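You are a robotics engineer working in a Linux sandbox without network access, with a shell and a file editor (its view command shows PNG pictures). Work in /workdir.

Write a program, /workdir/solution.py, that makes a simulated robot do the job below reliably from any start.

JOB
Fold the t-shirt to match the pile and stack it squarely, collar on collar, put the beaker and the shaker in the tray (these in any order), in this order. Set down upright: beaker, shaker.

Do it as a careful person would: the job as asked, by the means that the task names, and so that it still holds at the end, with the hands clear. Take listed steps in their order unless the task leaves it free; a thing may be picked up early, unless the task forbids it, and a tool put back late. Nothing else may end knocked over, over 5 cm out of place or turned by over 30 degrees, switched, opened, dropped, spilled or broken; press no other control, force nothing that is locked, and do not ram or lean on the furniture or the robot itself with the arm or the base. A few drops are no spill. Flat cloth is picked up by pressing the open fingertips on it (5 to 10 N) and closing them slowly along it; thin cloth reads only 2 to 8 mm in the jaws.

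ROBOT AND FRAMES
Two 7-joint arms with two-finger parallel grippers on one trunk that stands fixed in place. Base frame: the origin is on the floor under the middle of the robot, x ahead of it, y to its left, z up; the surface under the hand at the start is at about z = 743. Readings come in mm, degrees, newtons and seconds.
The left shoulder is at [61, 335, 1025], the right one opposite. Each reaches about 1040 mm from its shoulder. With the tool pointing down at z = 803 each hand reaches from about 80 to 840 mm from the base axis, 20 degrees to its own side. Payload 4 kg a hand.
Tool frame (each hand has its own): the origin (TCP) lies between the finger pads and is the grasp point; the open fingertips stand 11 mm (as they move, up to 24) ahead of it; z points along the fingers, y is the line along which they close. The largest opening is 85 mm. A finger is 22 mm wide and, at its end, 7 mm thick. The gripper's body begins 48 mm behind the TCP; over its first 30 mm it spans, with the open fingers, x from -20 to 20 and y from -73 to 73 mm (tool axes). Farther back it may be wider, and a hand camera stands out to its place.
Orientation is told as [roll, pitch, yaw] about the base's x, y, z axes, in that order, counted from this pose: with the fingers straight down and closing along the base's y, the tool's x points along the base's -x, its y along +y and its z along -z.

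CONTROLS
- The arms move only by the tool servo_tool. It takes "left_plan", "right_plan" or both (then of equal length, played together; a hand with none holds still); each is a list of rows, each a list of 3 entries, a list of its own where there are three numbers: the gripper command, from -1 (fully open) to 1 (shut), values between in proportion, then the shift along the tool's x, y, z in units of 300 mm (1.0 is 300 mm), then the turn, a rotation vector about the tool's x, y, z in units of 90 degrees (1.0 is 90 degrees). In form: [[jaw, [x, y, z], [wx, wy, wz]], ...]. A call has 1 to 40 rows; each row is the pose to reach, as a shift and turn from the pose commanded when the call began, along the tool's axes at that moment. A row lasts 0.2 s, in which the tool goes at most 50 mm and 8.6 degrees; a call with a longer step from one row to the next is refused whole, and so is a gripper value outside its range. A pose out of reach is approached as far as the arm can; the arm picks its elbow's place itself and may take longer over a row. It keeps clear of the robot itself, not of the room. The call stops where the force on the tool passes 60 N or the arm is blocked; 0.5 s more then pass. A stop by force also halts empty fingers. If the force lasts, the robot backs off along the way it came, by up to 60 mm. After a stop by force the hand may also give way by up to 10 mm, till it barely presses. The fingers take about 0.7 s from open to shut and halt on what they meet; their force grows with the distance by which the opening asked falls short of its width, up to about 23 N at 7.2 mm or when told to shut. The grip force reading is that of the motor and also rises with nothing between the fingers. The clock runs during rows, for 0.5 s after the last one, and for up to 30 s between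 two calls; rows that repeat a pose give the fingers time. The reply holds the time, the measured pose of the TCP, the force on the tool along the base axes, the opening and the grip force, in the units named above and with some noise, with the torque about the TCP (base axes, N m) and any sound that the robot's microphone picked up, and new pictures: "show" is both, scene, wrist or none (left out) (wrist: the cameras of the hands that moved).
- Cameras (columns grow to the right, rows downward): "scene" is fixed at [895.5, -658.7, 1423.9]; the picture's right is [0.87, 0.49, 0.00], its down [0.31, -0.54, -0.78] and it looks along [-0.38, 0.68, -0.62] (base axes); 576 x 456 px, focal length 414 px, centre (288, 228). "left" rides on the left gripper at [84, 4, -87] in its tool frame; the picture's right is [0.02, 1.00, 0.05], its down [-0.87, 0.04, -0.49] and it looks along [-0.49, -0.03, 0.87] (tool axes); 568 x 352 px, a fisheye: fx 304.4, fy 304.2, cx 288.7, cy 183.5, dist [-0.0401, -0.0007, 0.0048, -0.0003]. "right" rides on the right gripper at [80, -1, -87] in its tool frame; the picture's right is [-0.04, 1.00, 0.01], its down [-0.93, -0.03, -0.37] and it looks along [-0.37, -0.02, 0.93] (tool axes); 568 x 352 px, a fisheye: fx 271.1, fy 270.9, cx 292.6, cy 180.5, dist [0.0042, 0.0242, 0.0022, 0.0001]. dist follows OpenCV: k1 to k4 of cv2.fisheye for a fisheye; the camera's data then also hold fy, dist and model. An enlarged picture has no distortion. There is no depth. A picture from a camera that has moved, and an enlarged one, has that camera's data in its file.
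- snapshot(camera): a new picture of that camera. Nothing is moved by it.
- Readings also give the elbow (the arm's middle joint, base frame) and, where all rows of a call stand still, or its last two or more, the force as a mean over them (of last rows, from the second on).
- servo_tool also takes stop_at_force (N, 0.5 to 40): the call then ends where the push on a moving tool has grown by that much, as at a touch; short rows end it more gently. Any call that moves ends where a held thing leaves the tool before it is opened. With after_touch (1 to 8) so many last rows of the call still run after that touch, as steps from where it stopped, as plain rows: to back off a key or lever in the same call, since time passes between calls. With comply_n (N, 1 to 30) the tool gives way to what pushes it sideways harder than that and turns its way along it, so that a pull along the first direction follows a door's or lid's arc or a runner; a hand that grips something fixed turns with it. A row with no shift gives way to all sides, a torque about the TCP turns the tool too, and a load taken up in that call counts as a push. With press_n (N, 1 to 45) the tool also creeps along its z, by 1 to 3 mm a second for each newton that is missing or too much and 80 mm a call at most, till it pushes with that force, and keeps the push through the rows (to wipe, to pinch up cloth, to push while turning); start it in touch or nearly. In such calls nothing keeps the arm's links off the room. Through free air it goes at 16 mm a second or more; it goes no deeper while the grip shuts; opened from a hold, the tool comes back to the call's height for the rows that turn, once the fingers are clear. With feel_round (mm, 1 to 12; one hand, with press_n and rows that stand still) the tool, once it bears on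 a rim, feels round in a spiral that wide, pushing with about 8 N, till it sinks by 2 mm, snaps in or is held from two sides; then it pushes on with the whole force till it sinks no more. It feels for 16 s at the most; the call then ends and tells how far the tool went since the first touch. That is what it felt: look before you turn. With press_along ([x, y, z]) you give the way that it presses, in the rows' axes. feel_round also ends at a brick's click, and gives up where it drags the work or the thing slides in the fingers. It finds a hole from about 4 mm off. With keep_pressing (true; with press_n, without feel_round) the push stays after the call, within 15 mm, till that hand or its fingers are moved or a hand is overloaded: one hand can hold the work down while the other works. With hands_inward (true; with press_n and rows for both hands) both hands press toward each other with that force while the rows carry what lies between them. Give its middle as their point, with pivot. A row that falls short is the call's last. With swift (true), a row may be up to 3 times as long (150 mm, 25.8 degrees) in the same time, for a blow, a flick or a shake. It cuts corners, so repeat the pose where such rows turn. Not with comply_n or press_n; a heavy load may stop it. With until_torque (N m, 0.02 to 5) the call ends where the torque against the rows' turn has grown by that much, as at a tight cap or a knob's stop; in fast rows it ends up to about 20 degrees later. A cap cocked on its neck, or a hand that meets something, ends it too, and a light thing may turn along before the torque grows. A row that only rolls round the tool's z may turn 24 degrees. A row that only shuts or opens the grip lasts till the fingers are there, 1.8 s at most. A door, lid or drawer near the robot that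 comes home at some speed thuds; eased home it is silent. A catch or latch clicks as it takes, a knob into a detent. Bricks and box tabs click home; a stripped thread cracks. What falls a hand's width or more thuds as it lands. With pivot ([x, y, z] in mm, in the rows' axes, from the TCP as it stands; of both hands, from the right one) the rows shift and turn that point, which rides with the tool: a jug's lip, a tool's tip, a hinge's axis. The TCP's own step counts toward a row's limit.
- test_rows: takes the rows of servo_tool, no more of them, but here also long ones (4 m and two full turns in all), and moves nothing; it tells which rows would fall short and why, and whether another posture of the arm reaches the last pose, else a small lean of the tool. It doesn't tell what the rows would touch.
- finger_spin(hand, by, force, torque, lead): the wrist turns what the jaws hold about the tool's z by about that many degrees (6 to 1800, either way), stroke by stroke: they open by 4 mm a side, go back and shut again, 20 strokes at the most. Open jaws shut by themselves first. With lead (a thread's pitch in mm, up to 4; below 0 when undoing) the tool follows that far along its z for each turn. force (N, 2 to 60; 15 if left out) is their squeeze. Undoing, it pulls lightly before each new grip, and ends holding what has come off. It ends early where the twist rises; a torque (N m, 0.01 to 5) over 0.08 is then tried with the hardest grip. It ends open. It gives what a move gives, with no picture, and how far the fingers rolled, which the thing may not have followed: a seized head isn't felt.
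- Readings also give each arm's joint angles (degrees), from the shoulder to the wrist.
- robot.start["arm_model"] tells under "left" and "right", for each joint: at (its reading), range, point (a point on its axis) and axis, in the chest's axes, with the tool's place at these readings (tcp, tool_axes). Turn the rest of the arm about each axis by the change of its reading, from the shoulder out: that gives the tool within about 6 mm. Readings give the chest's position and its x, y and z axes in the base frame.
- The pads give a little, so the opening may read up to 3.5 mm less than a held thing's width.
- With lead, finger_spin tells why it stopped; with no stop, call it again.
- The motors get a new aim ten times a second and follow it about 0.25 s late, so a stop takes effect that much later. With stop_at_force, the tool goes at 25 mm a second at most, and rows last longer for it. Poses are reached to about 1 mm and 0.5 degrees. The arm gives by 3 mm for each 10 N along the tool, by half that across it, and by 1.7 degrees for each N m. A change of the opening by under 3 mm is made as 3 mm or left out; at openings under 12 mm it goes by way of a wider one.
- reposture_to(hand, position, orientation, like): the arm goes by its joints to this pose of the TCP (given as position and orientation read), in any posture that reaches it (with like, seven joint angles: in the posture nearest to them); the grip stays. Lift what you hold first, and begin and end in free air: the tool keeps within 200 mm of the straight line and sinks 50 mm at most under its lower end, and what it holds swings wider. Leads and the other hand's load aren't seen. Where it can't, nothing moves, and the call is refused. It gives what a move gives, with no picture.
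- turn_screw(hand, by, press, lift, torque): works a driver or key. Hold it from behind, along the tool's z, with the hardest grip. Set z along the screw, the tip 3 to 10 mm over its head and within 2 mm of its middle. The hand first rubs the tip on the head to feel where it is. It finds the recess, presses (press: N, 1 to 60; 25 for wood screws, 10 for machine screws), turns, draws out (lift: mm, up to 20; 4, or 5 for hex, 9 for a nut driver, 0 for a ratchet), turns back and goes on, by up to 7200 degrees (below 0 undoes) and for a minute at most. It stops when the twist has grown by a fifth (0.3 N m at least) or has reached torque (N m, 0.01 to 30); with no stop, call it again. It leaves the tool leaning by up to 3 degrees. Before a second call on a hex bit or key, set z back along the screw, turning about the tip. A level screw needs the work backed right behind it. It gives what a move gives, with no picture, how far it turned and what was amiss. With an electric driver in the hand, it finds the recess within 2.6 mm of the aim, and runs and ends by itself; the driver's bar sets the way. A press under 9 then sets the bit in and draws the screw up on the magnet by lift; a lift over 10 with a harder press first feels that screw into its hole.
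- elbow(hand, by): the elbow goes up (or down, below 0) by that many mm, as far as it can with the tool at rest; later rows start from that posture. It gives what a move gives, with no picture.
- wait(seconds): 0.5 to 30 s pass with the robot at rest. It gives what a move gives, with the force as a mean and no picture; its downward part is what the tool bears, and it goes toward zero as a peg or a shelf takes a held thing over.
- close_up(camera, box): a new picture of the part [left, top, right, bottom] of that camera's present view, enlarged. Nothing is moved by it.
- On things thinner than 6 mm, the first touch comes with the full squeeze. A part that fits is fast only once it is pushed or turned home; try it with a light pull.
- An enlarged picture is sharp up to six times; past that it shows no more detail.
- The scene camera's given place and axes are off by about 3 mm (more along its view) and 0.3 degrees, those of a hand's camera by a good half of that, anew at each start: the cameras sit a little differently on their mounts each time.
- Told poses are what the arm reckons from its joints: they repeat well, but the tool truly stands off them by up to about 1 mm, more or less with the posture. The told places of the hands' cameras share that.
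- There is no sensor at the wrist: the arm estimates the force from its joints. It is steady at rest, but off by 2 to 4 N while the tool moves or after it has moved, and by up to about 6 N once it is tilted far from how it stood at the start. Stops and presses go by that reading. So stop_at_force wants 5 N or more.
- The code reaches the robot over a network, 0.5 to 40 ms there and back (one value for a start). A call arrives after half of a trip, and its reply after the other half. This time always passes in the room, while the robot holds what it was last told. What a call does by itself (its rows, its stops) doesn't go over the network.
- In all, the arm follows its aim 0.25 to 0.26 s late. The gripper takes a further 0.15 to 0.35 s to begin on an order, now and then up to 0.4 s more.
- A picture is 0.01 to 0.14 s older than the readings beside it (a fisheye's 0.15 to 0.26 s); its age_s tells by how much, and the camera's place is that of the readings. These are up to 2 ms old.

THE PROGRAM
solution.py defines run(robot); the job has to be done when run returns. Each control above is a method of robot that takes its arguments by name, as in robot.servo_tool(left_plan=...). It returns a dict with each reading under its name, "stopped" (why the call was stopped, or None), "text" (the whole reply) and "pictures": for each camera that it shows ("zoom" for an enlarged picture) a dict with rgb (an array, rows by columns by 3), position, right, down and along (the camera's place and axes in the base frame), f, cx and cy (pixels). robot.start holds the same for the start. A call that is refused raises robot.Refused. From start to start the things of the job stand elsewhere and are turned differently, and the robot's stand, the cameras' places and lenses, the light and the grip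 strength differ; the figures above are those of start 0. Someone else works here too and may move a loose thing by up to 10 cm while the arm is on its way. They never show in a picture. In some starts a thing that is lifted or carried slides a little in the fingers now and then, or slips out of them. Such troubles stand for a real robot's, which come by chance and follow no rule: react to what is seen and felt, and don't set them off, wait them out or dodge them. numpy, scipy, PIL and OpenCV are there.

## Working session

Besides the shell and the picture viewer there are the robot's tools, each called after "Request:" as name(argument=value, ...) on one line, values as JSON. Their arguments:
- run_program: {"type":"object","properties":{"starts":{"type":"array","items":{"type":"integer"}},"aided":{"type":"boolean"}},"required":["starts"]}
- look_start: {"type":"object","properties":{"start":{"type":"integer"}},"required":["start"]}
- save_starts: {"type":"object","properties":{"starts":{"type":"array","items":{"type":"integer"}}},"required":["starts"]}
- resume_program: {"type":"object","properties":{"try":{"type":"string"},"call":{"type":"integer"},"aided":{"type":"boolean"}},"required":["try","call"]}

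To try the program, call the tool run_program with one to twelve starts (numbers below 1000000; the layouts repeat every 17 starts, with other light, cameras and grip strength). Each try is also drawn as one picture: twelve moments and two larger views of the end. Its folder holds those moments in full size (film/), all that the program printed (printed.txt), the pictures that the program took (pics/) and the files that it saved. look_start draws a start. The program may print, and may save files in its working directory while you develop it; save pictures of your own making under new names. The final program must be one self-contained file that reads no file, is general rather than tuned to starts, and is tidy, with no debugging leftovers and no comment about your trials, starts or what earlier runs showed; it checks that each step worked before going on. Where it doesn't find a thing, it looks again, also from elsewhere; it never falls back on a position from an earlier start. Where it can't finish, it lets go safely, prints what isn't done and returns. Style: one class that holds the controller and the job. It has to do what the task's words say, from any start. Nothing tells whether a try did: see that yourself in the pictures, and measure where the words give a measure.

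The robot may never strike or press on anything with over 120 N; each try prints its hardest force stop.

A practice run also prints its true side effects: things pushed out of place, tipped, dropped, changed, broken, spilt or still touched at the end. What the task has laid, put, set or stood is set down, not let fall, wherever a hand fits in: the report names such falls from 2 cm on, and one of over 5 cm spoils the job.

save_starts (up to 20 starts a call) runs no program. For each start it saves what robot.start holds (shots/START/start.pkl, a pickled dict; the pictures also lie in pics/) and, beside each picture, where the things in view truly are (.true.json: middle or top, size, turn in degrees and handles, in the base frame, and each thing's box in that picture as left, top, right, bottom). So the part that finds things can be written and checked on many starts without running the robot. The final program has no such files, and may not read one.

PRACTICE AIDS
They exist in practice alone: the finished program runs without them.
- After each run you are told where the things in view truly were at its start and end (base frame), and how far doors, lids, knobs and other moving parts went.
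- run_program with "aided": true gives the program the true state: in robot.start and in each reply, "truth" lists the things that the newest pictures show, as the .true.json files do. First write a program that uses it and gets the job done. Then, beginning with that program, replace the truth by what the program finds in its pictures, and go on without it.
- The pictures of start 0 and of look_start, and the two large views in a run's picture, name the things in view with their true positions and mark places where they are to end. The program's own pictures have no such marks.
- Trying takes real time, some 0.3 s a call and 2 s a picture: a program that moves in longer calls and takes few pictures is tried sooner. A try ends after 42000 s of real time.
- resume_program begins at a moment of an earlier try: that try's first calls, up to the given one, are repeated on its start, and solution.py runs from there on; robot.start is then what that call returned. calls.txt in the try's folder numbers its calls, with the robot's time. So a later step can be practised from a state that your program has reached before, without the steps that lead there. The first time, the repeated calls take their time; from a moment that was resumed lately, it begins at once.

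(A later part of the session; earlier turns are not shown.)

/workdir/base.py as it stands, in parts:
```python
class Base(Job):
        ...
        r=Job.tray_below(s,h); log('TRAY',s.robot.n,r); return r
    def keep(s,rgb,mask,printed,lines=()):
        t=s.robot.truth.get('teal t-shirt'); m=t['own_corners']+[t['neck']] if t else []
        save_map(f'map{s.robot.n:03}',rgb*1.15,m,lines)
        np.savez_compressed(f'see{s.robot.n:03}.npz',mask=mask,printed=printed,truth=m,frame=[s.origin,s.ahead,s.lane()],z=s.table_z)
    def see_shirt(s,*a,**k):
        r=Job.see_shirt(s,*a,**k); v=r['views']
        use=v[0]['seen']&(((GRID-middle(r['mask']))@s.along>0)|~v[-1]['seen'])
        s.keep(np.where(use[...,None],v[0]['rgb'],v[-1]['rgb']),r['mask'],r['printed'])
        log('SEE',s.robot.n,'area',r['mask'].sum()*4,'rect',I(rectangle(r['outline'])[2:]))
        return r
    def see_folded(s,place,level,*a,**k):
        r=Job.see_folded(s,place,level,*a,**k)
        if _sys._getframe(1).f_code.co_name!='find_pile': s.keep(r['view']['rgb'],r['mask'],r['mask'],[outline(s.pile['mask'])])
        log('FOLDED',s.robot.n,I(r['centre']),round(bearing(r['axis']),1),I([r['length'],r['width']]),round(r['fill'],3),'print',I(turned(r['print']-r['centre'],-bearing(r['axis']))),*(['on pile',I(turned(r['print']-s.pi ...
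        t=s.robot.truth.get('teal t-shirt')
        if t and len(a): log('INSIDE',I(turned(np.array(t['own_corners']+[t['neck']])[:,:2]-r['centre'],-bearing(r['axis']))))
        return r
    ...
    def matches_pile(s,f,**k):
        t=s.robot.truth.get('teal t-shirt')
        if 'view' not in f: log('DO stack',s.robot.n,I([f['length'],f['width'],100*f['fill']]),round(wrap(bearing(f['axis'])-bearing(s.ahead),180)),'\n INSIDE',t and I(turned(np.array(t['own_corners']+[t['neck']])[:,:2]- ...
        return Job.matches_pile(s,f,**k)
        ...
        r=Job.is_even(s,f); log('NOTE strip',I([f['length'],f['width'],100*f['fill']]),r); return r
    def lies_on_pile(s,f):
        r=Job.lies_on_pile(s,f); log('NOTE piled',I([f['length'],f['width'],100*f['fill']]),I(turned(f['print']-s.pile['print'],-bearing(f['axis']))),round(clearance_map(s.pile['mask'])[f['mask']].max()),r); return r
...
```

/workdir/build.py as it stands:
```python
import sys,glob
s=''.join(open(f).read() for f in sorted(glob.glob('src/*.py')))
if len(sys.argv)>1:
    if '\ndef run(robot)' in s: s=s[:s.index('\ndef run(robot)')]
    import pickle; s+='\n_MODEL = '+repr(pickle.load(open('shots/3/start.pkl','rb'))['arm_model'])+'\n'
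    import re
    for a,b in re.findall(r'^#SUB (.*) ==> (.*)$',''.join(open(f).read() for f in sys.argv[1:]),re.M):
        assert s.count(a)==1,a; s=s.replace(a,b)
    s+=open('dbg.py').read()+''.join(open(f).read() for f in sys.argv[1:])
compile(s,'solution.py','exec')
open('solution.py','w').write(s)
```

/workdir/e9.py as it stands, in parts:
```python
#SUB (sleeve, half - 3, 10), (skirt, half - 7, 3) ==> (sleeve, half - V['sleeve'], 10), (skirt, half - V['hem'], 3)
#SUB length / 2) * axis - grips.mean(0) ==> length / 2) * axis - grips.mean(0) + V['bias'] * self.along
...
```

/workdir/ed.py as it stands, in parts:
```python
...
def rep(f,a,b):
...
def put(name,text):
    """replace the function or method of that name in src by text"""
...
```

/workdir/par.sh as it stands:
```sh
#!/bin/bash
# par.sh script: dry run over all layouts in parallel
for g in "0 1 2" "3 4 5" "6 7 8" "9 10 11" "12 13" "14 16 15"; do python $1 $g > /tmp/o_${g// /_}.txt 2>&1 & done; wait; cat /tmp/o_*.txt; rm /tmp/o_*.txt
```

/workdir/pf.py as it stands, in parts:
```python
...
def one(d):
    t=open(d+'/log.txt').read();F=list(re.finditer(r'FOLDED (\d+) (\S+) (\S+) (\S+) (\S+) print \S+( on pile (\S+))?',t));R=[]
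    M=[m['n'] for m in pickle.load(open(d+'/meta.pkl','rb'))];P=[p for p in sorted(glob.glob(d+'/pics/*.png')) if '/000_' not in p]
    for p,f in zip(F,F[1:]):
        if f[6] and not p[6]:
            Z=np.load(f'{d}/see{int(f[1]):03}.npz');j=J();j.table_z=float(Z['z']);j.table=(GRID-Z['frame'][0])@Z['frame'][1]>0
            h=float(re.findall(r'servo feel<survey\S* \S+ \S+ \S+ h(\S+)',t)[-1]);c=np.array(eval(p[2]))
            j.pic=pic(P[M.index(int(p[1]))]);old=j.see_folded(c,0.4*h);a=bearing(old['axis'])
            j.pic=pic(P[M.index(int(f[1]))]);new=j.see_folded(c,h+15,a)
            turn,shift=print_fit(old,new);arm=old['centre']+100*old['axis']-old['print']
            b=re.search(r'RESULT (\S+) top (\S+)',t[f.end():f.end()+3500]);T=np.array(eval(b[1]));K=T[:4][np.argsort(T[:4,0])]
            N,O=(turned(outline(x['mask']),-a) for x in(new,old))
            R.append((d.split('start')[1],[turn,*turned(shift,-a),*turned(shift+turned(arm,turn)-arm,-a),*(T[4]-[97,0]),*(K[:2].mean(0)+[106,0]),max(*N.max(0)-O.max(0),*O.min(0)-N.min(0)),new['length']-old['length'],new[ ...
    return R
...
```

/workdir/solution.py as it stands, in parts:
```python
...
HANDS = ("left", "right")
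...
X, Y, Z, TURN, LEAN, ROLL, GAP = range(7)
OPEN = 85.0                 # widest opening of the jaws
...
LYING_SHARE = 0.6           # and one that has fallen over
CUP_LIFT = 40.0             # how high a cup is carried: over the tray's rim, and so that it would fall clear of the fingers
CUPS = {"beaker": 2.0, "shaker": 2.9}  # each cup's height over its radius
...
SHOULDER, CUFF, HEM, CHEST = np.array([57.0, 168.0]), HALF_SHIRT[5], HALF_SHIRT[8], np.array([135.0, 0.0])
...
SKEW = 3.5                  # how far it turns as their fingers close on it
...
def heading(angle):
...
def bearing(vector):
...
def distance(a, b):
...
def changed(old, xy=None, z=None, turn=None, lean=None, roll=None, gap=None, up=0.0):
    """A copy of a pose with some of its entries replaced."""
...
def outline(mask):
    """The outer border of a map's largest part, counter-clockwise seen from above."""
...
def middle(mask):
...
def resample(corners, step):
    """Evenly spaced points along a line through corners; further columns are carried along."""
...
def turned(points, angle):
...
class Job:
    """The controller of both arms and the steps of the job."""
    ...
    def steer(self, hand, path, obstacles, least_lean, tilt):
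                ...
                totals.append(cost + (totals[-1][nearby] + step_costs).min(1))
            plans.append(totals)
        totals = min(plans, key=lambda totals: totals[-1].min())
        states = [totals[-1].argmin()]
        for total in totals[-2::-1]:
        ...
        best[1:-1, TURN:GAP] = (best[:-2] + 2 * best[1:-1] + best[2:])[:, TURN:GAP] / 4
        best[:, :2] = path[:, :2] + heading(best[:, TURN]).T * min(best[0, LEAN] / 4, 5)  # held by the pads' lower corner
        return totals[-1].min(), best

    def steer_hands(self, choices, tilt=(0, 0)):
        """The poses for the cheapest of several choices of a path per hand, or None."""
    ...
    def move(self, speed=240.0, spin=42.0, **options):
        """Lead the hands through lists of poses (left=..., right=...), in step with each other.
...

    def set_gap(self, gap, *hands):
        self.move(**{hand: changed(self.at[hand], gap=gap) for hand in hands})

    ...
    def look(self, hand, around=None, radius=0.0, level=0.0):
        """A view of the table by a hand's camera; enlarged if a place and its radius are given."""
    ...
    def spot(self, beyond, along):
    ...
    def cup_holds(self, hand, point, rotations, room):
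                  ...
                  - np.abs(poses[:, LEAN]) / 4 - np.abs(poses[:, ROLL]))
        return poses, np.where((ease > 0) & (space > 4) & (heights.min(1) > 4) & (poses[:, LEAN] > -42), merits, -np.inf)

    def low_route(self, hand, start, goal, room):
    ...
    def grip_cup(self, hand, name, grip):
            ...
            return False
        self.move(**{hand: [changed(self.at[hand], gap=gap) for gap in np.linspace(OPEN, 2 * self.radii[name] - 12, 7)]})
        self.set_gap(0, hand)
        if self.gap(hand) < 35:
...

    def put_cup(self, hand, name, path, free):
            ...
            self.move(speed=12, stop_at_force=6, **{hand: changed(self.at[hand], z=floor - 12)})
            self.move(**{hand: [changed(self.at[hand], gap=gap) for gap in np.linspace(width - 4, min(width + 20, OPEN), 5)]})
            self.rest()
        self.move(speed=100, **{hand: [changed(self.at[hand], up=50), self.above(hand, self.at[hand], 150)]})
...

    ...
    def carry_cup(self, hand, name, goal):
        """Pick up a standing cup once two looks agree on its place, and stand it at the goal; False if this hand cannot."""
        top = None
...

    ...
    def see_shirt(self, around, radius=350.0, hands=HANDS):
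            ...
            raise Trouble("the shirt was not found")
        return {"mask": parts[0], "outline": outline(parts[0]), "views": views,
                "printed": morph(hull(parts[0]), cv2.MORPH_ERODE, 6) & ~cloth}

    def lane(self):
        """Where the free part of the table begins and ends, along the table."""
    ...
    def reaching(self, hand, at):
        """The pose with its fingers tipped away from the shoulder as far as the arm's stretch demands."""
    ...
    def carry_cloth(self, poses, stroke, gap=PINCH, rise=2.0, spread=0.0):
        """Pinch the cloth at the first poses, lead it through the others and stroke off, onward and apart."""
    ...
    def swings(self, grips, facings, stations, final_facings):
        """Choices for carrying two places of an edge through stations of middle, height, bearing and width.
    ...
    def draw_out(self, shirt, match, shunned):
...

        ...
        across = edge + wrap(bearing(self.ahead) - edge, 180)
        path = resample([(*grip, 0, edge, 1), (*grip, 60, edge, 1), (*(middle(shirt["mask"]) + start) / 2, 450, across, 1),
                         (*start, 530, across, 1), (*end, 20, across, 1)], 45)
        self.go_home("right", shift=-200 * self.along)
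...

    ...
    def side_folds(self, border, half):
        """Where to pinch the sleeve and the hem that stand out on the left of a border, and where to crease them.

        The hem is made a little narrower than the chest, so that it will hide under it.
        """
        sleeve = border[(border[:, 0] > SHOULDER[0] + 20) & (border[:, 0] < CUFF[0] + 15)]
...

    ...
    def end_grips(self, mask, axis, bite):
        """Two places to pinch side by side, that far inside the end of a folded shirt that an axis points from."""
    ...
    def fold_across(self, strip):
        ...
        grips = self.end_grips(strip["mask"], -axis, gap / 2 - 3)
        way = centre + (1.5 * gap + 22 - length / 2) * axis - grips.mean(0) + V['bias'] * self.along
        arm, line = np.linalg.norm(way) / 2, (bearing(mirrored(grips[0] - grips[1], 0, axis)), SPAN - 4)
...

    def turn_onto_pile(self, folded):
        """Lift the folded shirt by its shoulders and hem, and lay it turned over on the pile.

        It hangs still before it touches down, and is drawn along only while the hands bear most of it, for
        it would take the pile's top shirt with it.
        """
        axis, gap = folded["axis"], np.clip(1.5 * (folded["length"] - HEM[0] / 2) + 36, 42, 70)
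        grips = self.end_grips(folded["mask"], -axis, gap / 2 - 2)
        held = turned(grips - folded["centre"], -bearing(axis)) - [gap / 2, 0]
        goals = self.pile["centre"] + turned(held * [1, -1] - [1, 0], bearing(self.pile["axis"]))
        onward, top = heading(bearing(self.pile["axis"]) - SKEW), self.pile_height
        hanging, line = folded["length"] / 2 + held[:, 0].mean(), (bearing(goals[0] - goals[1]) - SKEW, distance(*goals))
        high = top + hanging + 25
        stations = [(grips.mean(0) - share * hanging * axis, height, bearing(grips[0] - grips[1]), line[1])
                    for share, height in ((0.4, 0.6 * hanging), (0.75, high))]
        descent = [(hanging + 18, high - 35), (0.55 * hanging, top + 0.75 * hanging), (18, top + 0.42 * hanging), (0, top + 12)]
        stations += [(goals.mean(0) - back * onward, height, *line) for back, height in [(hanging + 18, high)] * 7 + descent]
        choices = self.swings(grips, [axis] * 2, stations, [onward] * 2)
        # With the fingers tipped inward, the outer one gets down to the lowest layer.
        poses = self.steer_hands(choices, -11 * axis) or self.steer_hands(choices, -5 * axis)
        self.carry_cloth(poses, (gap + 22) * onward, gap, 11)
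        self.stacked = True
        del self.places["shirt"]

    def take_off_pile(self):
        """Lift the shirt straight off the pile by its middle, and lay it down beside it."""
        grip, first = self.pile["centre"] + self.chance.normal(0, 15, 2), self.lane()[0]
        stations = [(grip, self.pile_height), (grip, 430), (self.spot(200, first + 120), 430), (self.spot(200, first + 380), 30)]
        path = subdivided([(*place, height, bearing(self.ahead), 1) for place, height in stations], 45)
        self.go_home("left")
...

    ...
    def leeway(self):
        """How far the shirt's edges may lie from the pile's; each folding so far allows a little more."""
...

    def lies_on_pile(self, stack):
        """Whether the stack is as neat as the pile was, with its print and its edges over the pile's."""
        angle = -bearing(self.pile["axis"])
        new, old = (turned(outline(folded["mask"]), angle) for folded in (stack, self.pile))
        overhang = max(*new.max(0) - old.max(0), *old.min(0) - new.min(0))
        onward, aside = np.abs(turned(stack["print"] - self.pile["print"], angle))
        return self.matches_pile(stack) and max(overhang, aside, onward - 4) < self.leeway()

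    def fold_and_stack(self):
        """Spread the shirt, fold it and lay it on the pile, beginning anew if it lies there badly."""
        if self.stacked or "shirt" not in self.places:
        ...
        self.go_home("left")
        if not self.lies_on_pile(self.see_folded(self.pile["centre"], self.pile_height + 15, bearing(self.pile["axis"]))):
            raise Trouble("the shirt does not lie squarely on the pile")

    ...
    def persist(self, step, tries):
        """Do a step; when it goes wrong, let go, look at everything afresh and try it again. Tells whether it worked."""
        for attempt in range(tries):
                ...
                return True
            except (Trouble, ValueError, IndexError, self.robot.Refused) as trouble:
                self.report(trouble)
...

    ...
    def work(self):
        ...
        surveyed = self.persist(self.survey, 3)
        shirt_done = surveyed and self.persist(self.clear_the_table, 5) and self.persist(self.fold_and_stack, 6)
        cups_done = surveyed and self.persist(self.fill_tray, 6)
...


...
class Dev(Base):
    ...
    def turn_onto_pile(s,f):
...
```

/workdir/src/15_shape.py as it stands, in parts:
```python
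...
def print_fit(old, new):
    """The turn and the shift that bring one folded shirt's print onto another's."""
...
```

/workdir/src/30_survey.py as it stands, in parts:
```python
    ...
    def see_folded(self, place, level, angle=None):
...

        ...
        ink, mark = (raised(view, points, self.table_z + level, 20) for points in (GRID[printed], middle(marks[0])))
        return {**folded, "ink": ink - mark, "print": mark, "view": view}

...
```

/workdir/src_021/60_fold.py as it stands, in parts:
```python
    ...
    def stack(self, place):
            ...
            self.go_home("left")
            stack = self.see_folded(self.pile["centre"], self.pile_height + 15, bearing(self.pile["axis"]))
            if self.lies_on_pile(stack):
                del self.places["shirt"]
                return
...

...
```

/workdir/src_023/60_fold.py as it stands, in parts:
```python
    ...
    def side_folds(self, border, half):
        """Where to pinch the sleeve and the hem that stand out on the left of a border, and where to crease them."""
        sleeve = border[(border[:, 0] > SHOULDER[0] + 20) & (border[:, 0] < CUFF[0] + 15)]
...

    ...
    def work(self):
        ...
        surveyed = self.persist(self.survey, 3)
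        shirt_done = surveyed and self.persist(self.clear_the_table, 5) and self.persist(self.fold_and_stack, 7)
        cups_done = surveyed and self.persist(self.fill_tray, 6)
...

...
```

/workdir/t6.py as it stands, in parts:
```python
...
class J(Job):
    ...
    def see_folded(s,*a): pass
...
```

```bash
cd /workdir && cat > p.py <<'E'
from ed import *
put('lies_on_pile','''    def lies_on_pile(self, stack):
        """Whether the stack is as neat as the pile was, with its edges, its print and its collar over the pile's."""
        angle = -bearing(self.pile["axis"])
        new, old = (turned(outline(folded["mask"]), angle) for folded in (stack, self.pile))
        overhang = max(*new.max(0) - old.max(0), *old.min(0) - new.min(0))
        turn, shift = print_fit(self.pile, stack)
        onward, aside = turned(shift, angle) - [5, 0]  # an unpressed shirt is shorter from print to collar
        collar = aside + 0.4 * self.pile["length"] * np.radians(turn)
        return self.matches_pile(stack) and max(overhang, *np.abs([onward, aside, collar])) < self.leeway()
''')
rep('60','(sleeve, half - 3, 10), (skirt, half - 7, 3)','(sleeve, half - 1, 10), (skirt, half - 2, 3)')
rep('60','''and where to crease them.

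        The hem is made a little narrower than the chest, so that it will hide under it.
        """''','''and where to crease them."""''')
rep('60','1.5 * gap + 22 - length','1.5 * gap + 25 - length')
rep('60','(gap + 22) * onward, gap, 11)','(gap + 28) * onward, gap, 11)')
rep('60','self.persist(self.fold_and_stack, 6)','self.persist(self.fold_and_stack, 7)')
rep('60','except (Trouble, ValueError, IndexError, self.robot.Refused) as','except (Trouble, self.robot.Refused, ValueError, LookupError, TypeError) as')
rep('30',', "print": mark, "view": view}',', "print": mark}')
rep('50','''outline(parts[0]), "views": views,
''','''outline(parts[0]),
''')
t=open('base.py').read()
t=t.replace("r=Job.see_shirt(s,*a,**k); v=r['views']","r=Job.see_shirt(s,*a,**k); v=s.views[-len(k.get('hands',HANDS)):]").replace("r['view']['rgb']","s.views[-1]['rgb']").replace("if 'view' not in f","if 'ink' not in f")
t=t.replace("    def keep(s,","    views=[]\n    def look(s,*a,**k):\n        v=Job.look(s,*a,**k); s.views=s.views[-1:]+[v]; return v\n    def keep(s,")
open('base.py','w').write(t)
E
python p.py; sed -i '/^#SUB/d' e9.py; python build.py; python -m pyflakes solution.py 2>&1 | head; python - <<'E'
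import ast,re,collections
t=open('/workdir/solution.py').read();T=ast.parse(t)
w=collections.Counter(re.findall(r'\w+',t))
for n in ast.walk(T):
    if isinstance(n,ast.FunctionDef):
        if w[n.name]<2: print('unused fn',n.name)
        st={x.id for x in ast.walk(n) if isinstance(x,ast.Name) and isinstance(x.ctx,ast.Store)}|{a.arg for a in n.args.args}
        ld={x.id for x in ast.walk(n) if isinstance(x,ast.Name) and isinstance(x.ctx,ast.Load)}
        if st-ld-{'_','self'}: print('unused',n.name,st-ld-{'_','self'})
for n in T.body:
    if isinstance(n,(ast.Assign,ast.Import,ast.ImportFrom)):
        for x in ast.walk(n):
            k=getattr(x,'id',None) or (isinstance(x,ast.alias) and (x.asname or x.name))
            if k and w[k]<2: print('unused',k)
print([k for k,c in collections.Counter(re.findall(r'"([a-z ]+)"[:\]]',t)).items() if c<2 and w[k]<2],[k for k,c in collections.Counter(re.findall(r'self\.(\w+)',t)).items() if c<2 and 'def '+k not in t])
L=t.split('\n');print(len(L),[(i+1,len(l)) for i,l in enumerate(L) if len(l)>120])
E
grep -n -i -E "trial|run [0-9]|debug|truth|open\(" solution.py
```

```text
python3.13: No module named pyflakes
unused fn run
unused fn __init__
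unused Y
['dist', 'cx', 'cy', 'chest position', 'zoom'] []
1649 [(35, 124), (506, 122), (983, 121), (1037, 121), (1058, 126), (1074, 124), (1236, 128), (1411, 123), (1553, 121), (1557, 128), (1558, 125), (1569, 129), (1604, 122), (1613, 121)]
```

```bash
cd /workdir && cat > p.py <<'E'
from ed import *
rep('00',"# how high a cup is carried: over the tray's rim, and so that it would fall clear of the fingers","# how high a cup is carried: over the tray's rim, with room to fall clear of the fingers")
rep('20','''        best[:, :2] = path[:, :2] + heading(best[:, TURN]).T * min(best[0, LEAN] / 4, 5)  # held by the pads' lower corner
''','''        inset = min(best[0, LEAN] / 4, 5)  # leaning pads hold the cloth by their lower corner
        best[:, :2] = path[:, :2] + inset * heading(best[:, TURN]).T
''')
rep('40','''        return poses, np.where((ease > 0) & (space > 4) & (heights.min(1) > 4) & (poses[:, LEAN] > -42), merits, -np.inf)
''','''        possible = (ease > 0) & (space > 4) & (heights.min(1) > 4) & (poses[:, LEAN] > -42)
        return poses, np.where(possible, merits, -np.inf)
''')
rep('40','''        self.move(**{hand: [changed(self.at[hand], gap=gap) for gap in np.linspace(OPEN, 2 * self.radii[name] - 12, 7)]})
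''','''        self.ease_gap(hand, np.linspace(OPEN, 2 * self.radii[name] - 12, 7))
''')
rep('40','''            self.move(**{hand: [changed(self.at[hand], gap=gap) for gap in np.linspace(width - 4, min(width + 20, OPEN), 5)]})
''','''            self.ease_gap(hand, np.linspace(width - 4, min(width + 20, OPEN), 5))
''')
rep('20','''    def set_gap(self, gap, *hands):''','''    def ease_gap(self, hand, gaps):
        self.move(**{hand: [changed(self.at[hand], gap=gap) for gap in gaps]})

    def set_gap(self, gap, *hands):''')
rep('40','''"""Pick up a standing cup once two looks agree on its place, and stand it at the goal; False if this hand cannot."""''','''"""Pick up a cup once two looks agree on its place, and stand it at the goal; False if this hand cannot."""''')
rep('55','''        path = resample([(*grip, 0, edge, 1), (*grip, 60, edge, 1), (*(middle(shirt["mask"]) + start) / 2, 450, across, 1),
''','''        halfway = (middle(shirt["mask"]) + start) / 2
        path = resample([(*grip, 0, edge, 1), (*grip, 60, edge, 1), (*halfway, 450, across, 1),
''')
put('turn_onto_pile','''    def turn_onto_pile(self, folded):
        """Lift the folded shirt by its shoulders and hem, and lay it turned over on the pile.

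        It hangs still before it touches down, and is drawn along only while the hands bear most of it, for
        it would take the pile's top shirt with it.
        """
        axis, gap = folded["axis"], np.clip(1.5 * (folded["length"] - HEM[0] / 2) + 36, 42, 70)
        grips = self.end_grips(folded["mask"], -axis, gap / 2 - 2)
        held = turned(grips - folded["centre"], -bearing(axis)) - [gap / 2, 0]
        goals = self.pile["centre"] + turned(held * [1, -1] - [2, 0], bearing(self.pile["axis"]))
        onward = heading(bearing(self.pile["axis"]) - SKEW)
        line = bearing(goals[0] - goals[1]) - SKEW, distance(*goals)
        hanging, top = folded["length"] / 2 + held[:, 0].mean(), self.pile_height
        high = top + hanging + 25
        stations = [(grips.mean(0) - share * hanging * axis, height, bearing(grips[0] - grips[1]), line[1])
                    for share, height in ((0.4, 0.6 * hanging), (0.75, high))]
        descent = [*[(hanging + 18, high)] * 7, (hanging + 18, high - 35),
                   (0.55 * hanging, top + 0.75 * hanging), (18, top + 0.42 * hanging), (0, top + 12)]
        stations += [(goals.mean(0) - back * onward, height, *line) for back, height in descent]
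        choices = self.swings(grips, [axis] * 2, stations, [onward] * 2)
        # With the fingers tipped inward, the outer one gets down to the lowest layer.
        poses = self.steer_hands(choices, -11 * axis) or self.steer_hands(choices, -5 * axis)
        self.carry_cloth(poses, (gap + 28) * onward, gap, 11)
        self.stacked = True
        del self.places["shirt"]
''')
rep('60','''        grip, first = self.pile["centre"] + self.chance.normal(0, 15, 2), self.lane()[0]
        stations = [(grip, self.pile_height), (grip, 430), (self.spot(200, first + 120), 430), (self.spot(200, first + 380), 30)]
''','''        grip = self.pile["centre"] + self.chance.normal(0, 15, 2)
        start, end = (self.spot(200, self.lane()[0] + along) for along in (120, 380))
        stations = [(grip, self.pile_height), (grip, 430), (start, 430), (end, 30)]
''')
rep('60','''        if not self.lies_on_pile(self.see_folded(self.pile["centre"], self.pile_height + 15, bearing(self.pile["axis"]))):
''','''        stack = self.see_folded(self.pile["centre"], self.pile_height + 15, bearing(self.pile["axis"]))
        if not self.lies_on_pile(stack):
''')
rep('60','''"""Do a step; when it goes wrong, let go, look at everything afresh and try it again. Tells whether it worked."""''','''"""Do a step and tell whether it worked; when it goes wrong, let go, look afresh and try it again."""''')
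E
python p.py; python build.py; awk 'length>120' solution.py; timeout 550 ./par.sh t6.py 2>&1 | grep -c "onto\|pile"; ./par.sh t6.py 2>&1 | grep -i "error\|None\|Trouble" | cut -c1-200; sed -i 's/^            turn,shift=print_fit(old,new);/            j.pile=old;j.foldings=len(R)+1;ok=j.lies_on_pile(new);turn,shift=print_fit(old,new);/; s/R.append((d.split(.start.)\[1\],/R.append((d.split("start")[1]+"FT"[int(ok)],/' pf.py; python pf.py 022 023 024 | cut -d' ' -f1 | tr '\n' ' '; cp -r src src_025
```

```text
            first, *arch, high = (self.reaching(hand, changed(self.at[hand], self.at[hand][:2] + share * stroke, up=up, gap=45))
16
KeyError: 'folded teal t-shirt'
23T 24T 26T 27T 30T 31T 32T 33T 34F 35T 36F 36T 37T 38T 39F 40T 41T 42F 43T 44T 46T 47F 48T 49F 49T 50T 51F 51T 53T 54T 55F 56F 57T 58T 6 5 7 8 
```

```bash
cd /workdir && cat > p.py <<'E'
from ed import *
rep('50','''            first, *arch, high = (self.reaching(hand, changed(self.at[hand], self.at[hand][:2] + share * stroke, up=up, gap=45))
''','''            at = self.at[hand]
            first, *arch, high = (self.reaching(hand, changed(at, at[:2] + share * stroke, up=up, gap=45))
''')
E
python p.py; python build.py; cp src/* src_025/; python -c "import solution" && tail -5 solution.py && md5sum solution.py
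```

```text
        print("Done:" if cups_done else "Not done:", "standing the beaker and the shaker in the tray.")


def run(robot):
    Job(robot).work()
4130f04273e63ee1d008570fa1aecf2a  solution.py
```

Request:
run_program(starts=[59,60,61,62,63,64,65,66,67,68,69,70])

```text
start 59: the program ran to its end; ended at 1620 s after 630 calls; force stops 0; side effects: none; picture: runs/025_start59/film.png
truly, at the start (base frame, mm): teal t-shirt middle [377.0, 296.0, 770.0], its own corners (two of the hem, then the upper outer ends) [[372.0, 247.0, 738.0], [352.0, 311.0, 738.0], [320.0, 373.0, 738.0], [433.0, 241.0, 737.0]], the middle of its top edge [357.0, 328.0, 788.0], 19% lying open; beaker middle [563.0, 474.0, 766.0], turned 26.0 degrees; tray top [621.0, -367.0, 741.0], turned -97.0 degrees; shaker middle [552.0, 297.0, 775.0], turned 108.0 degrees; folded teal t-shirt middle [412.0, -407.0, 767.0], turned -84.0 degrees
truly, at the end (base frame, mm): teal t-shirt middle [400.0, -415.0, 791.0], its own corners (two of the hem, then the upper outer ends) [[486.0, -364.0, 789.0], [507.0, -442.0, 789.0], [412.0, -359.0, 791.0], [441.0, -449.0, 790.0]], the middle of its top edge [504.0, -404.0, 792.0], 26% lying open; beaker middle [629.0, -331.0, 771.0], turned -123.0 degrees; tray top [621.0, -367.0, 741.0], turned -97.0 degrees; shaker middle [617.0, -404.0, 780.0], turned 56.0 degrees
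Trying again: the shirt does not lie squarely on the pile.
Done: folding the t-shirt and stacking it squarely on the pile.
Done: standing the beaker and the shaker in the tray.

start 60: the program ran to its end; ended at 896 s after 409 calls; force stops 0; side effects: none; picture: runs/025_start60/film.png
truly, at the start (base frame, mm): teal t-shirt middle [448.0, 167.0, 764.0], its own corners (two of the hem, then the upper outer ends) [[442.0, 119.0, 733.0], [424.0, 183.0, 732.0], [394.0, 247.0, 733.0], [502.0, 111.0, 732.0]], the middle of its top edge [429.0, 200.0, 783.0], 18% lying open; beaker middle [526.0, 297.0, 757.0], turned 75.0 degrees; tray top [774.0, -459.0, 736.0], turned -75.0 degrees; shaker middle [607.0, 30.0, 768.0], turned 117.0 degrees; folded teal t-shirt middle [572.0, -479.0, 762.0], turned -78.0 degrees; folded teal t-shirt middle [582.0, -474.0, 741.0], turned -80.0 degrees
truly, at the end (base frame, mm): teal t-shirt middle [563.0, -482.0, 785.0], its own corners (two of the hem, then the upper outer ends) [[648.0, -426.0, 782.0], [667.0, -503.0, 782.0], [573.0, -441.0, 782.0], [600.0, -521.0, 786.0]], the middle of its top edge [662.0, -464.0, 788.0], 27% lying open; beaker middle [765.0, -424.0, 762.0], turned 32.0 degrees; tray top [774.0, -459.0, 736.0], turned -75.0 degrees; shaker middle [785.0, -499.0, 773.0], turned 158.0 degrees
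Trying again: the shirt does not lie squarely on the pile.
Done: folding the t-shirt and stacking it squarely on the pile.
Done: standing the beaker and the shaker in the tray.

start 61: the program ran to its end; ended at 701 s after 320 calls; force stops 0; side effects: none; picture: runs/025_start61/film.png
truly, at the start (base frame, mm): teal t-shirt middle [489.0, 294.0, 769.0], its own corners (two of the hem, then the upper outer ends) [[472.0, 248.0, 737.0], [469.0, 314.0, 737.0], [454.0, 383.0, 738.0], [530.0, 226.0, 737.0]], the middle of its top edge [478.0, 330.0, 788.0], 18% lying open; beaker middle [685.0, 161.0, 762.0], turned 124.0 degrees; tray top [736.0, -396.0, 741.0], turned -92.0 degrees; shaker middle [556.0, 420.0, 775.0], turned -83.0 degrees
truly, at the end (base frame, mm): teal t-shirt middle [522.0, -416.0, 788.0], its own corners (two of the hem, then the upper outer ends) [[602.0, -361.0, 787.0], [615.0, -435.0, 787.0], [544.0, -381.0, 782.0], [544.0, -440.0, 787.0]], the middle of its top edge [623.0, -410.0, 779.0], 28% lying open; beaker middle [736.0, -429.0, 767.0], turned 156.0 degrees; tray top [736.0, -396.0, 741.0], turned -92.0 degrees; shaker middle [739.0, -361.0, 780.0], turned -122.0 degrees
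Done: folding the t-shirt and stacking it squarely on the pile.
Done: standing the beaker and the shaker in the tray.

start 62: the program ran to its end; ended at 582 s after 304 calls; force stops 0; side effects: none; picture: runs/025_start62/film.png
truly, at the start (base frame, mm): teal t-shirt middle [545.0, 381.0, 772.0], its own corners (two of the hem, then the upper outer ends) [[522.0, 339.0, 740.0], [528.0, 405.0, 740.0], [522.0, 475.0, 740.0], [576.0, 310.0, 740.0]], the middle of its top edge [539.0, 419.0, 791.0], 19% lying open; beaker middle [667.0, 288.0, 767.0], turned 90.0 degrees; tray top [766.0, -261.0, 743.0], turned -101.0 degrees; shaker middle [734.0, 458.0, 776.0], turned 163.0 degrees; folded teal t-shirt middle [533.0, -265.0, 770.0], turned -90.0 degrees; folded teal t-shirt middle [543.0, -261.0, 749.0], turned -93.0 degrees
truly, at the end (base frame, mm): teal t-shirt middle [529.0, -267.0, 793.0], its own corners (two of the hem, then the upper outer ends) [[628.0, -234.0, 791.0], [622.0, -309.0, 791.0], [534.0, -271.0, 788.0], [548.0, -310.0, 794.0]], the middle of its top edge [634.0, -270.0, 790.0], 27% lying open; beaker middle [761.0, -297.0, 772.0], turned 120.0 degrees; tray top [766.0, -260.0, 743.0], turned -101.0 degrees; shaker middle [776.0, -228.0, 781.0], turned 122.0 degrees
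Trying again: the shaker did not get to its place.
Done: folding the t-shirt and stacking it squarely on the pile.
Done: standing the beaker and the shaker in the tray.

start 63: the program ran to its end; ended at 1681 s after 726 calls; force stops 0; side effects: none; picture: runs/025_start63/film.png
truly, at the start (base frame, mm): teal t-shirt middle [475.0, 448.0, 777.0], its own corners (two of the hem, then the upper outer ends) [[461.0, 401.0, 745.0], [454.0, 468.0, 745.0], [434.0, 535.0, 745.0], [520.0, 384.0, 744.0]], the middle of its top edge [462.0, 484.0, 795.0], 18% lying open; beaker middle [566.0, 268.0, 770.0], turned -37.0 degrees; tray top [763.0, -264.0, 748.0], turned -95.0 degrees; shaker middle [656.0, 459.0, 783.0], turned 65.0 degrees; folded teal t-shirt middle [535.0, -189.0, 775.0], turned -76.0 degrees; folded teal t-shirt middle [545.0, -182.0, 753.0], turned -79.0 degrees
truly, at the end (base frame, mm): teal t-shirt middle [517.0, -191.0, 797.0], its own corners (two of the hem, then the upper outer ends) [[606.0, -135.0, 795.0], [630.0, -212.0, 795.0], [531.0, -158.0, 792.0], [531.0, -229.0, 796.0]], the middle of its top edge [619.0, -162.0, 793.0], 27% lying open; beaker middle [758.0, -299.0, 775.0], turned 42.0 degrees; tray top [763.0, -264.0, 748.0], turned -95.0 degrees; shaker middle [768.0, -228.0, 788.0], turned 8.0 degrees
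Trying again: the shirt does not lie squarely on the pile.
Trying again: the shirt does not lie squarely on the pile.
Done: folding the t-shirt and stacking it squarely on the pile.
Done: standing the beaker and the shaker in the tray.

start 64: the program ran to its end; ended at 625 s after 275 calls; force stops 0; side effects: none; picture: runs/025_start64/film.png
truly, at the start (base frame, mm): teal t-shirt middle [424.0, 287.0, 777.0], its own corners (two of the hem, then the upper outer ends) [[399.0, 245.0, 745.0], [408.0, 311.0, 745.0], [406.0, 381.0, 746.0], [451.0, 213.0, 745.0]], the middle of its top edge [420.0, 324.0, 796.0], 19% lying open; beaker middle [611.0, 234.0, 772.0], turned 33.0 degrees; tray top [606.0, -349.0, 749.0], turned -94.0 degrees; shaker middle [674.0, 361.0, 780.0], turned -138.0 degrees; folded teal t-shirt middle [390.0, -325.0, 775.0], turned -89.0 degrees; folded teal t-shirt middle [403.0, -319.0, 754.0], turned -91.0 degrees; tray middle [606.0, -349.0, 751.0], turned -94.0 degrees
truly, at the end (base frame, mm): teal t-shirt middle [383.0, -323.0, 798.0], its own corners (two of the hem, then the upper outer ends) [[474.0, -277.0, 795.0], [478.0, -352.0, 793.0], [406.0, -345.0, 798.0], [367.0, -331.0, 800.0]], the middle of its top edge [482.0, -318.0, 800.0], 28% lying open; beaker middle [606.0, -390.0, 777.0], turned 64.0 degrees; tray top [606.0, -349.0, 749.0], turned -94.0 degrees; shaker middle [612.0, -315.0, 784.0], turned -179.0 degrees
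Done: folding the t-shirt and stacking it squarely on the pile.
Done: standing the beaker and the shaker in the tray.

start 65: the program ran to its end; ended at 902 s after 410 calls; force stops 0; side effects: none; picture: runs/025_start65/film.png
truly, at the start (base frame, mm): teal t-shirt middle [412.0, 173.0, 782.0], its own corners (two of the hem, then the upper outer ends) [[406.0, 125.0, 750.0], [388.0, 189.0, 750.0], [356.0, 252.0, 750.0], [467.0, 118.0, 750.0]], the middle of its top edge [393.0, 206.0, 801.0], 19% lying open; beaker middle [445.0, 434.0, 775.0], turned 93.0 degrees; tray top [776.0, -359.0, 754.0], turned -62.0 degrees; shaker middle [626.0, 306.0, 788.0], turned -155.0 degrees; folded teal t-shirt middle [539.0, -346.0, 780.0], turned -72.0 degrees; folded teal t-shirt middle [549.0, -336.0, 759.0], turned -74.0 degrees
truly, at the end (base frame, mm): teal t-shirt middle [518.0, -356.0, 803.0], its own corners (two of the hem, then the upper outer ends) [[596.0, -301.0, 809.0], [608.0, -349.0, 804.0], [524.0, -306.0, 813.0], [503.0, -316.0, 805.0]], the middle of its top edge [617.0, -326.0, 796.0], 26% lying open; beaker middle [759.0, -325.0, 780.0], turned 43.0 degrees; tray top [776.0, -359.0, 754.0], turned -62.0 degrees; shaker middle [796.0, -394.0, 793.0], turned 154.0 degrees
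Trying again: the shirt does not lie squarely on the pile.
Done: folding the t-shirt and stacking it squarely on the pile.
Done: standing the beaker and the shaker in the tray.

start 66: the program ran to its end; ended at 919 s after 418 calls; force stops 0; side effects: none; picture: runs/025_start66/film.png
truly, at the start (base frame, mm): teal t-shirt middle [521.0, 445.0, 775.0], its own corners (two of the hem, then the upper outer ends) [[506.0, 399.0, 743.0], [501.0, 465.0, 743.0], [484.0, 534.0, 743.0], [563.0, 379.0, 742.0]], the middle of its top edge [510.0, 481.0, 793.0], 18% lying open; beaker middle [775.0, 289.0, 770.0], turned 6.0 degrees; tray top [750.0, -243.0, 746.0], turned -80.0 degrees; shaker middle [661.0, 382.0, 781.0], turned -11.0 degrees
truly, at the end (base frame, mm): teal t-shirt middle [532.0, -283.0, 797.0], its own corners (two of the hem, then the upper outer ends) [[629.0, -233.0, 795.0], [622.0, -294.0, 792.0], [543.0, -278.0, 787.0], [547.0, -321.0, 795.0]], the middle of its top edge [625.0, -269.0, 790.0], 26% lying open; beaker middle [759.0, -279.0, 774.0], turned 59.0 degrees; tray top [751.0, -243.0, 746.0], turned -80.0 degrees; shaker middle [744.0, -206.0, 786.0], turned -60.0 degrees
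Trying again: the shirt does not lie squarely on the pile.
Done: folding the t-shirt and stacking it squarely on the pile.
Done: standing the beaker and the shaker in the tray.

start 67: the program ran to its end; ended at 809 s after 362 calls; force stops 0; side effects: none; picture: runs/025_start67/film.png
truly, at the start (base frame, mm): teal t-shirt middle [399.0, 292.0, 774.0], its own corners (two of the hem, then the upper outer ends) [[366.0, 256.0, 742.0], [389.0, 319.0, 742.0], [401.0, 388.0, 742.0], [411.0, 215.0, 742.0]], the middle of its top edge [403.0, 330.0, 793.0], 18% lying open; beaker middle [608.0, 256.0, 771.0], turned 132.0 degrees; tray top [620.0, -410.0, 745.0], turned -82.0 degrees; shaker middle [530.0, 246.0, 780.0], turned -142.0 degrees; folded teal t-shirt middle [425.0, -431.0, 772.0], turned -82.0 degrees; folded teal t-shirt middle [436.0, -424.0, 751.0], turned -84.0 degrees; tray middle [620.0, -410.0, 748.0], turned -82.0 degrees
truly, at the end (base frame, mm): teal t-shirt middle [412.0, -435.0, 794.0], its own corners (two of the hem, then the upper outer ends) [[499.0, -389.0, 791.0], [504.0, -461.0, 790.0], [466.0, -427.0, 802.0], [432.0, -449.0, 801.0]], the middle of its top edge [505.0, -420.0, 789.0], 27% lying open; beaker middle [620.0, -374.0, 776.0], turned 164.0 degrees; tray top [620.0, -410.0, 745.0], turned -82.0 degrees; shaker middle [627.0, -444.0, 785.0], turned -133.0 degrees
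Done: folding the t-shirt and stacking it squarely on the pile.
Done: standing the beaker and the shaker in the tray.

start 68: the program ran to its end; ended at 542 s after 270 calls; force stops 0; side effects: none; picture: runs/025_start68/film.png
truly, at the start (base frame, mm): teal t-shirt middle [475.0, 452.0, 776.0], its own corners (two of the hem, then the upper outer ends) [[474.0, 404.0, 744.0], [449.0, 466.0, 744.0], [413.0, 526.0, 744.0], [535.0, 402.0, 744.0]], the middle of its top edge [453.0, 483.0, 795.0], 18% lying open; beaker middle [627.0, 324.0, 773.0], turned -146.0 degrees; tray top [701.0, -247.0, 748.0], turned -99.0 degrees; shaker middle [686.0, 497.0, 779.0], turned -111.0 degrees; folded teal t-shirt middle [482.0, -285.0, 774.0], turned -84.0 degrees; folded teal t-shirt middle [494.0, -278.0, 753.0], turned -87.0 degrees
truly, at the end (base frame, mm): teal t-shirt middle [479.0, -279.0, 798.0], its own corners (two of the hem, then the upper outer ends) [[573.0, -255.0, 795.0], [573.0, -305.0, 794.0], [478.0, -272.0, 799.0], [482.0, -256.0, 804.0]], the middle of its top edge [584.0, -279.0, 793.0], 27% lying open; beaker middle [697.0, -287.0, 777.0], turned -100.0 degrees; tray top [701.0, -247.0, 748.0], turned -99.0 degrees; shaker middle [709.0, -213.0, 784.0], turned -179.0 degrees
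Done: folding the t-shirt and stacking it squarely on the pile.
Done: standing the beaker and the shaker in the tray.

start 69: the program ran to its end; ended at 507 s after 240 calls; force stops 0; side effects: none; picture: runs/025_start69/film.png
truly, at the start (base frame, mm): teal t-shirt middle [473.0, 432.0, 777.0], its own corners (two of the hem, then the upper outer ends) [[442.0, 395.0, 745.0], [461.0, 459.0, 745.0], [468.0, 529.0, 745.0], [489.0, 356.0, 744.0]], the middle of its top edge [474.0, 470.0, 795.0], 18% lying open; beaker middle [609.0, 349.0, 771.0], turned 33.0 degrees; tray top [759.0, -273.0, 748.0], turned -65.0 degrees; shaker middle [740.0, 248.0, 782.0], turned 101.0 degrees; folded teal t-shirt middle [545.0, -305.0, 774.0], turned -81.0 degrees; folded teal t-shirt middle [554.0, -299.0, 753.0], turned -84.0 degrees
truly, at the end (base frame, mm): teal t-shirt middle [533.0, -310.0, 797.0], its own corners (two of the hem, then the upper outer ends) [[603.0, -284.0, 794.0], [642.0, -354.0, 799.0], [525.0, -315.0, 797.0], [574.0, -336.0, 794.0]], the middle of its top edge [623.0, -311.0, 791.0], 27% lying open; beaker middle [745.0, -241.0, 776.0], turned 10.0 degrees; tray top [759.0, -273.0, 748.0], turned -65.0 degrees; shaker middle [776.0, -310.0, 787.0], turned 140.0 degrees
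Done: folding the t-shirt and stacking it squarely on the pile.
Done: standing the beaker and the shaker in the tray.

start 70: the program ran to its end; ended at 775 s after 335 calls; force stops 0; side effects: none; picture: runs/025_start70/film.png
truly, at the start (base frame, mm): teal t-shirt middle [582.0, 338.0, 764.0], its own corners (two of the hem, then the upper outer ends) [[553.0, 299.0, 732.0], [569.0, 363.0, 732.0], [574.0, 433.0, 732.0], [602.0, 262.0, 732.0]], the middle of its top edge [582.0, 376.0, 783.0], 19% lying open; beaker middle [707.0, 174.0, 760.0], turned 42.0 degrees; tray top [606.0, -423.0, 736.0], turned -102.0 degrees; shaker middle [795.0, 263.0, 771.0], turned 44.0 degrees; folded teal t-shirt middle [424.0, -380.0, 762.0], turned -99.0 degrees; folded teal t-shirt middle [437.0, -377.0, 741.0], turned -102.0 degrees; tray middle [606.0, -423.0, 738.0], turned -102.0 degrees
truly, at the end (base frame, mm): teal t-shirt middle [417.0, -373.0, 784.0], its own corners (two of the hem, then the upper outer ends) [[523.0, -353.0, 782.0], [489.0, -425.0, 782.0], [479.0, -366.0, 788.0], [413.0, -371.0, 796.0]], the middle of its top edge [519.0, -390.0, 776.0], 27% lying open; beaker middle [598.0, -460.0, 765.0], turned -27.0 degrees; tray top [606.0, -423.0, 736.0], turned -102.0 degrees; shaker middle [617.0, -387.0, 776.0], turned -7.0 degrees
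Done: folding the t-shirt and stacking it squarely on the pile.
Done: standing the beaker and the shaker in the tray.
```

```bash
cd /workdir; ls runs/025_start59 runs/025_start59/film; ls runs/025_start59/pics | tail -4; sed -n '1,3p;590,600p' runs/025_start59/calls.txt | cut -c1-160
```

```text
runs/025_start59:
calls.txt
film
film.png
pics
printed.txt
solution.py

runs/025_start59/film:
00_0s.png
01_40s.png
02_96s.png
03_148s.png
04_240s.png
05_343s.png
06_540s.png
07_764s.png
08_953s.png
09_1118s.png
10_1390s.png
11_1620s.png
685_zoom.json
685_zoom.png
688_zoom.json
688_zoom.png
1 7.9 s reposture_to
2 15.4 s reposture_to
3 16.4 s servo_tool
590 1567.1 s close_up
591 1567.9 s servo_tool
592 1569.0 s wait
593 1569.0 s close_up
594 1570.3 s servo_tool
595 1571.3 s wait
596 1571.3 s close_up
597 1572.2 s servo_tool
598 1574.4 s servo_tool
599 1575.4 s wait
600 1575.5 s close_up
```

View /workdir/runs/025_start65/film.png

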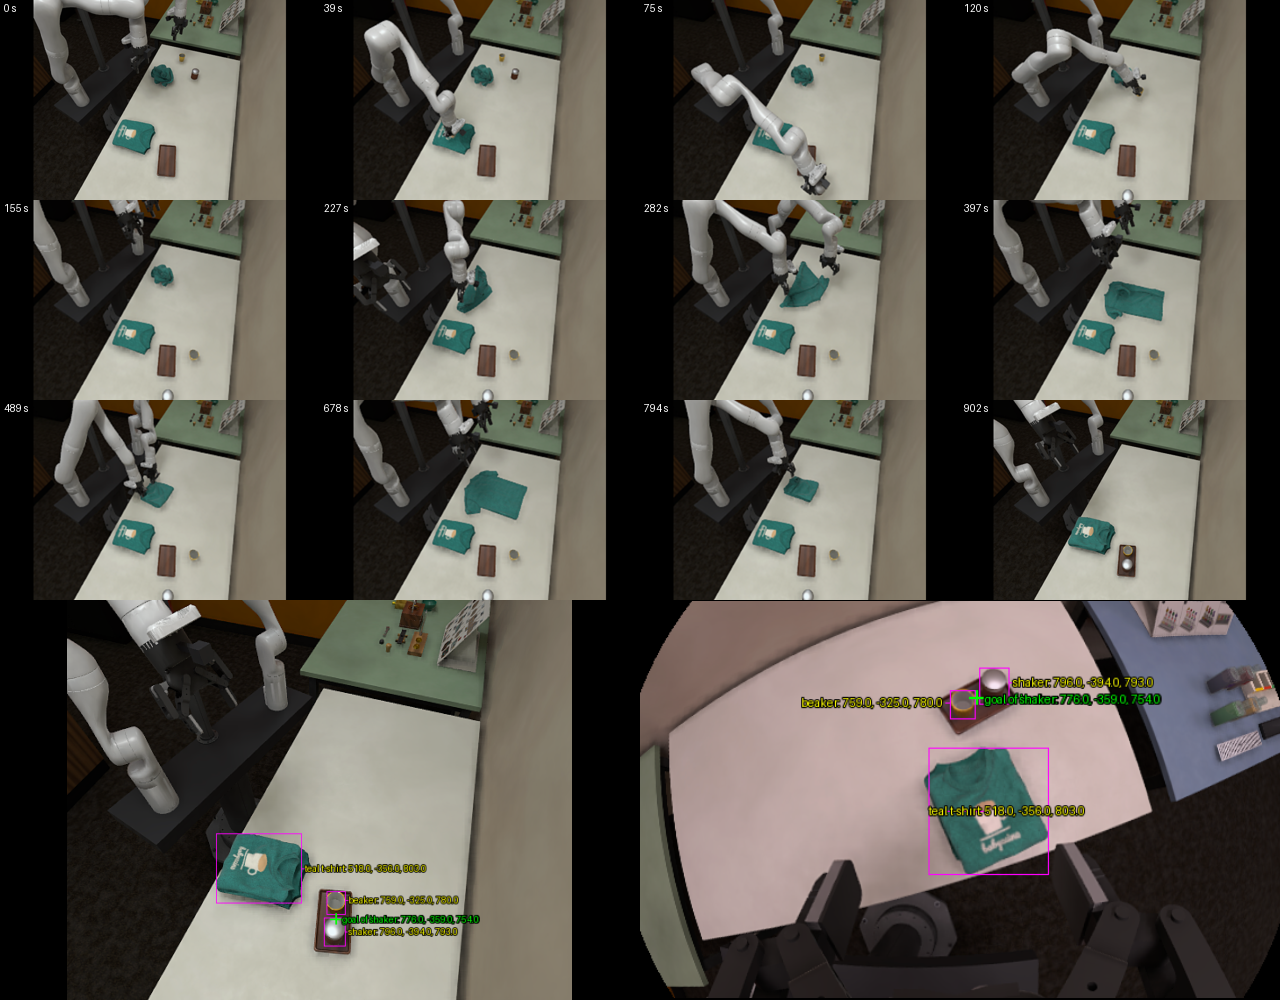

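```bash
cd /workdir && python - <<'E'
import pickle,json,glob
M=pickle.load(open('runs/024_start58/meta.pkl','rb'))
print([m['shirt'] for m in M if 'see_folded' in m['who']][-1])
for t in json.load(open(sorted(glob.glob('shots/7/pics/*scene*.true.json'))[0])):
    if 'folded' in t['name']: print(t)
E
cat ln.py | head -20
```

```text
{'name': 'teal t-shirt', 'centre': [475.0, -359.0, 799.0], 'corners': [[363.0, -291.0, 794.0], [403.0, -468.0, 797.0], [597.0, -415.0, 805.0], [558.0, -254.0, 789.0]], 'top_z': 820.0, 'own_corners': [[537.0, -316.0, 801.0], [562.0, -361.0, 798.0], [481.0, -361.0, 793.0], [502.0, -384.0, 810.0]], 'lies_open': 0.27, 'neck': [576.0, -331.0, 796.0]}
# ln.py RUNS: packet length before and after the flip
import re,sys,glob,numpy as np
for r in sys.argv[1:]:
  for d in sorted(glob.glob(f'runs/{r}_start*'),key=lambda d:int(re.search(r'start(\d+)',d)[1])):
    t=open(d+'/log.txt').read()
    a=re.search(r'DO stack \d+ (\S+) .*\n INSIDE (\S+)',t);b=re.search(r'RESULT (\S+) top (\S+)',t);v=re.search(r'VARIANT (.*)',t);p=re.search(r'NOTE piled (\S+) (\S+) (\S+)',t);s=re.findall(r'NOTE strip (\S+) True',t);f=re.search(r'FOLDED \d+ \S+ \S+ (\S+) \S+ print (\S+)',t)
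    if not(a and b): continue
    L=eval(a[1]);In=np.array(eval(a[2]));R=np.array(eval(b[1]));q=R[:4][np.argsort(R[:4,0])]
    print(d[5:],v[1] if v else '','strip',s[0],'L',L[0],'hem short',(L[0]//2-In[:2,0]),'neck',L[0]//2-In[4,0],'| n2f',int(R[4,0]-q[:2,0].mean()),'c2c',int(q[2:,0].mean()-q[:2,0].mean()),'fold',int(q[:2,0].mean()),'y',int(q[:2,1].mean()),int(q[2:,1].mean()),R[4,1],'top',b[2],p[1],p[2],'pile',f[1],f[2])Traceback (most recent call last):
  File "<stdin>", line 5, in <module>
TypeError: string indices must be integers, not 'str'
```

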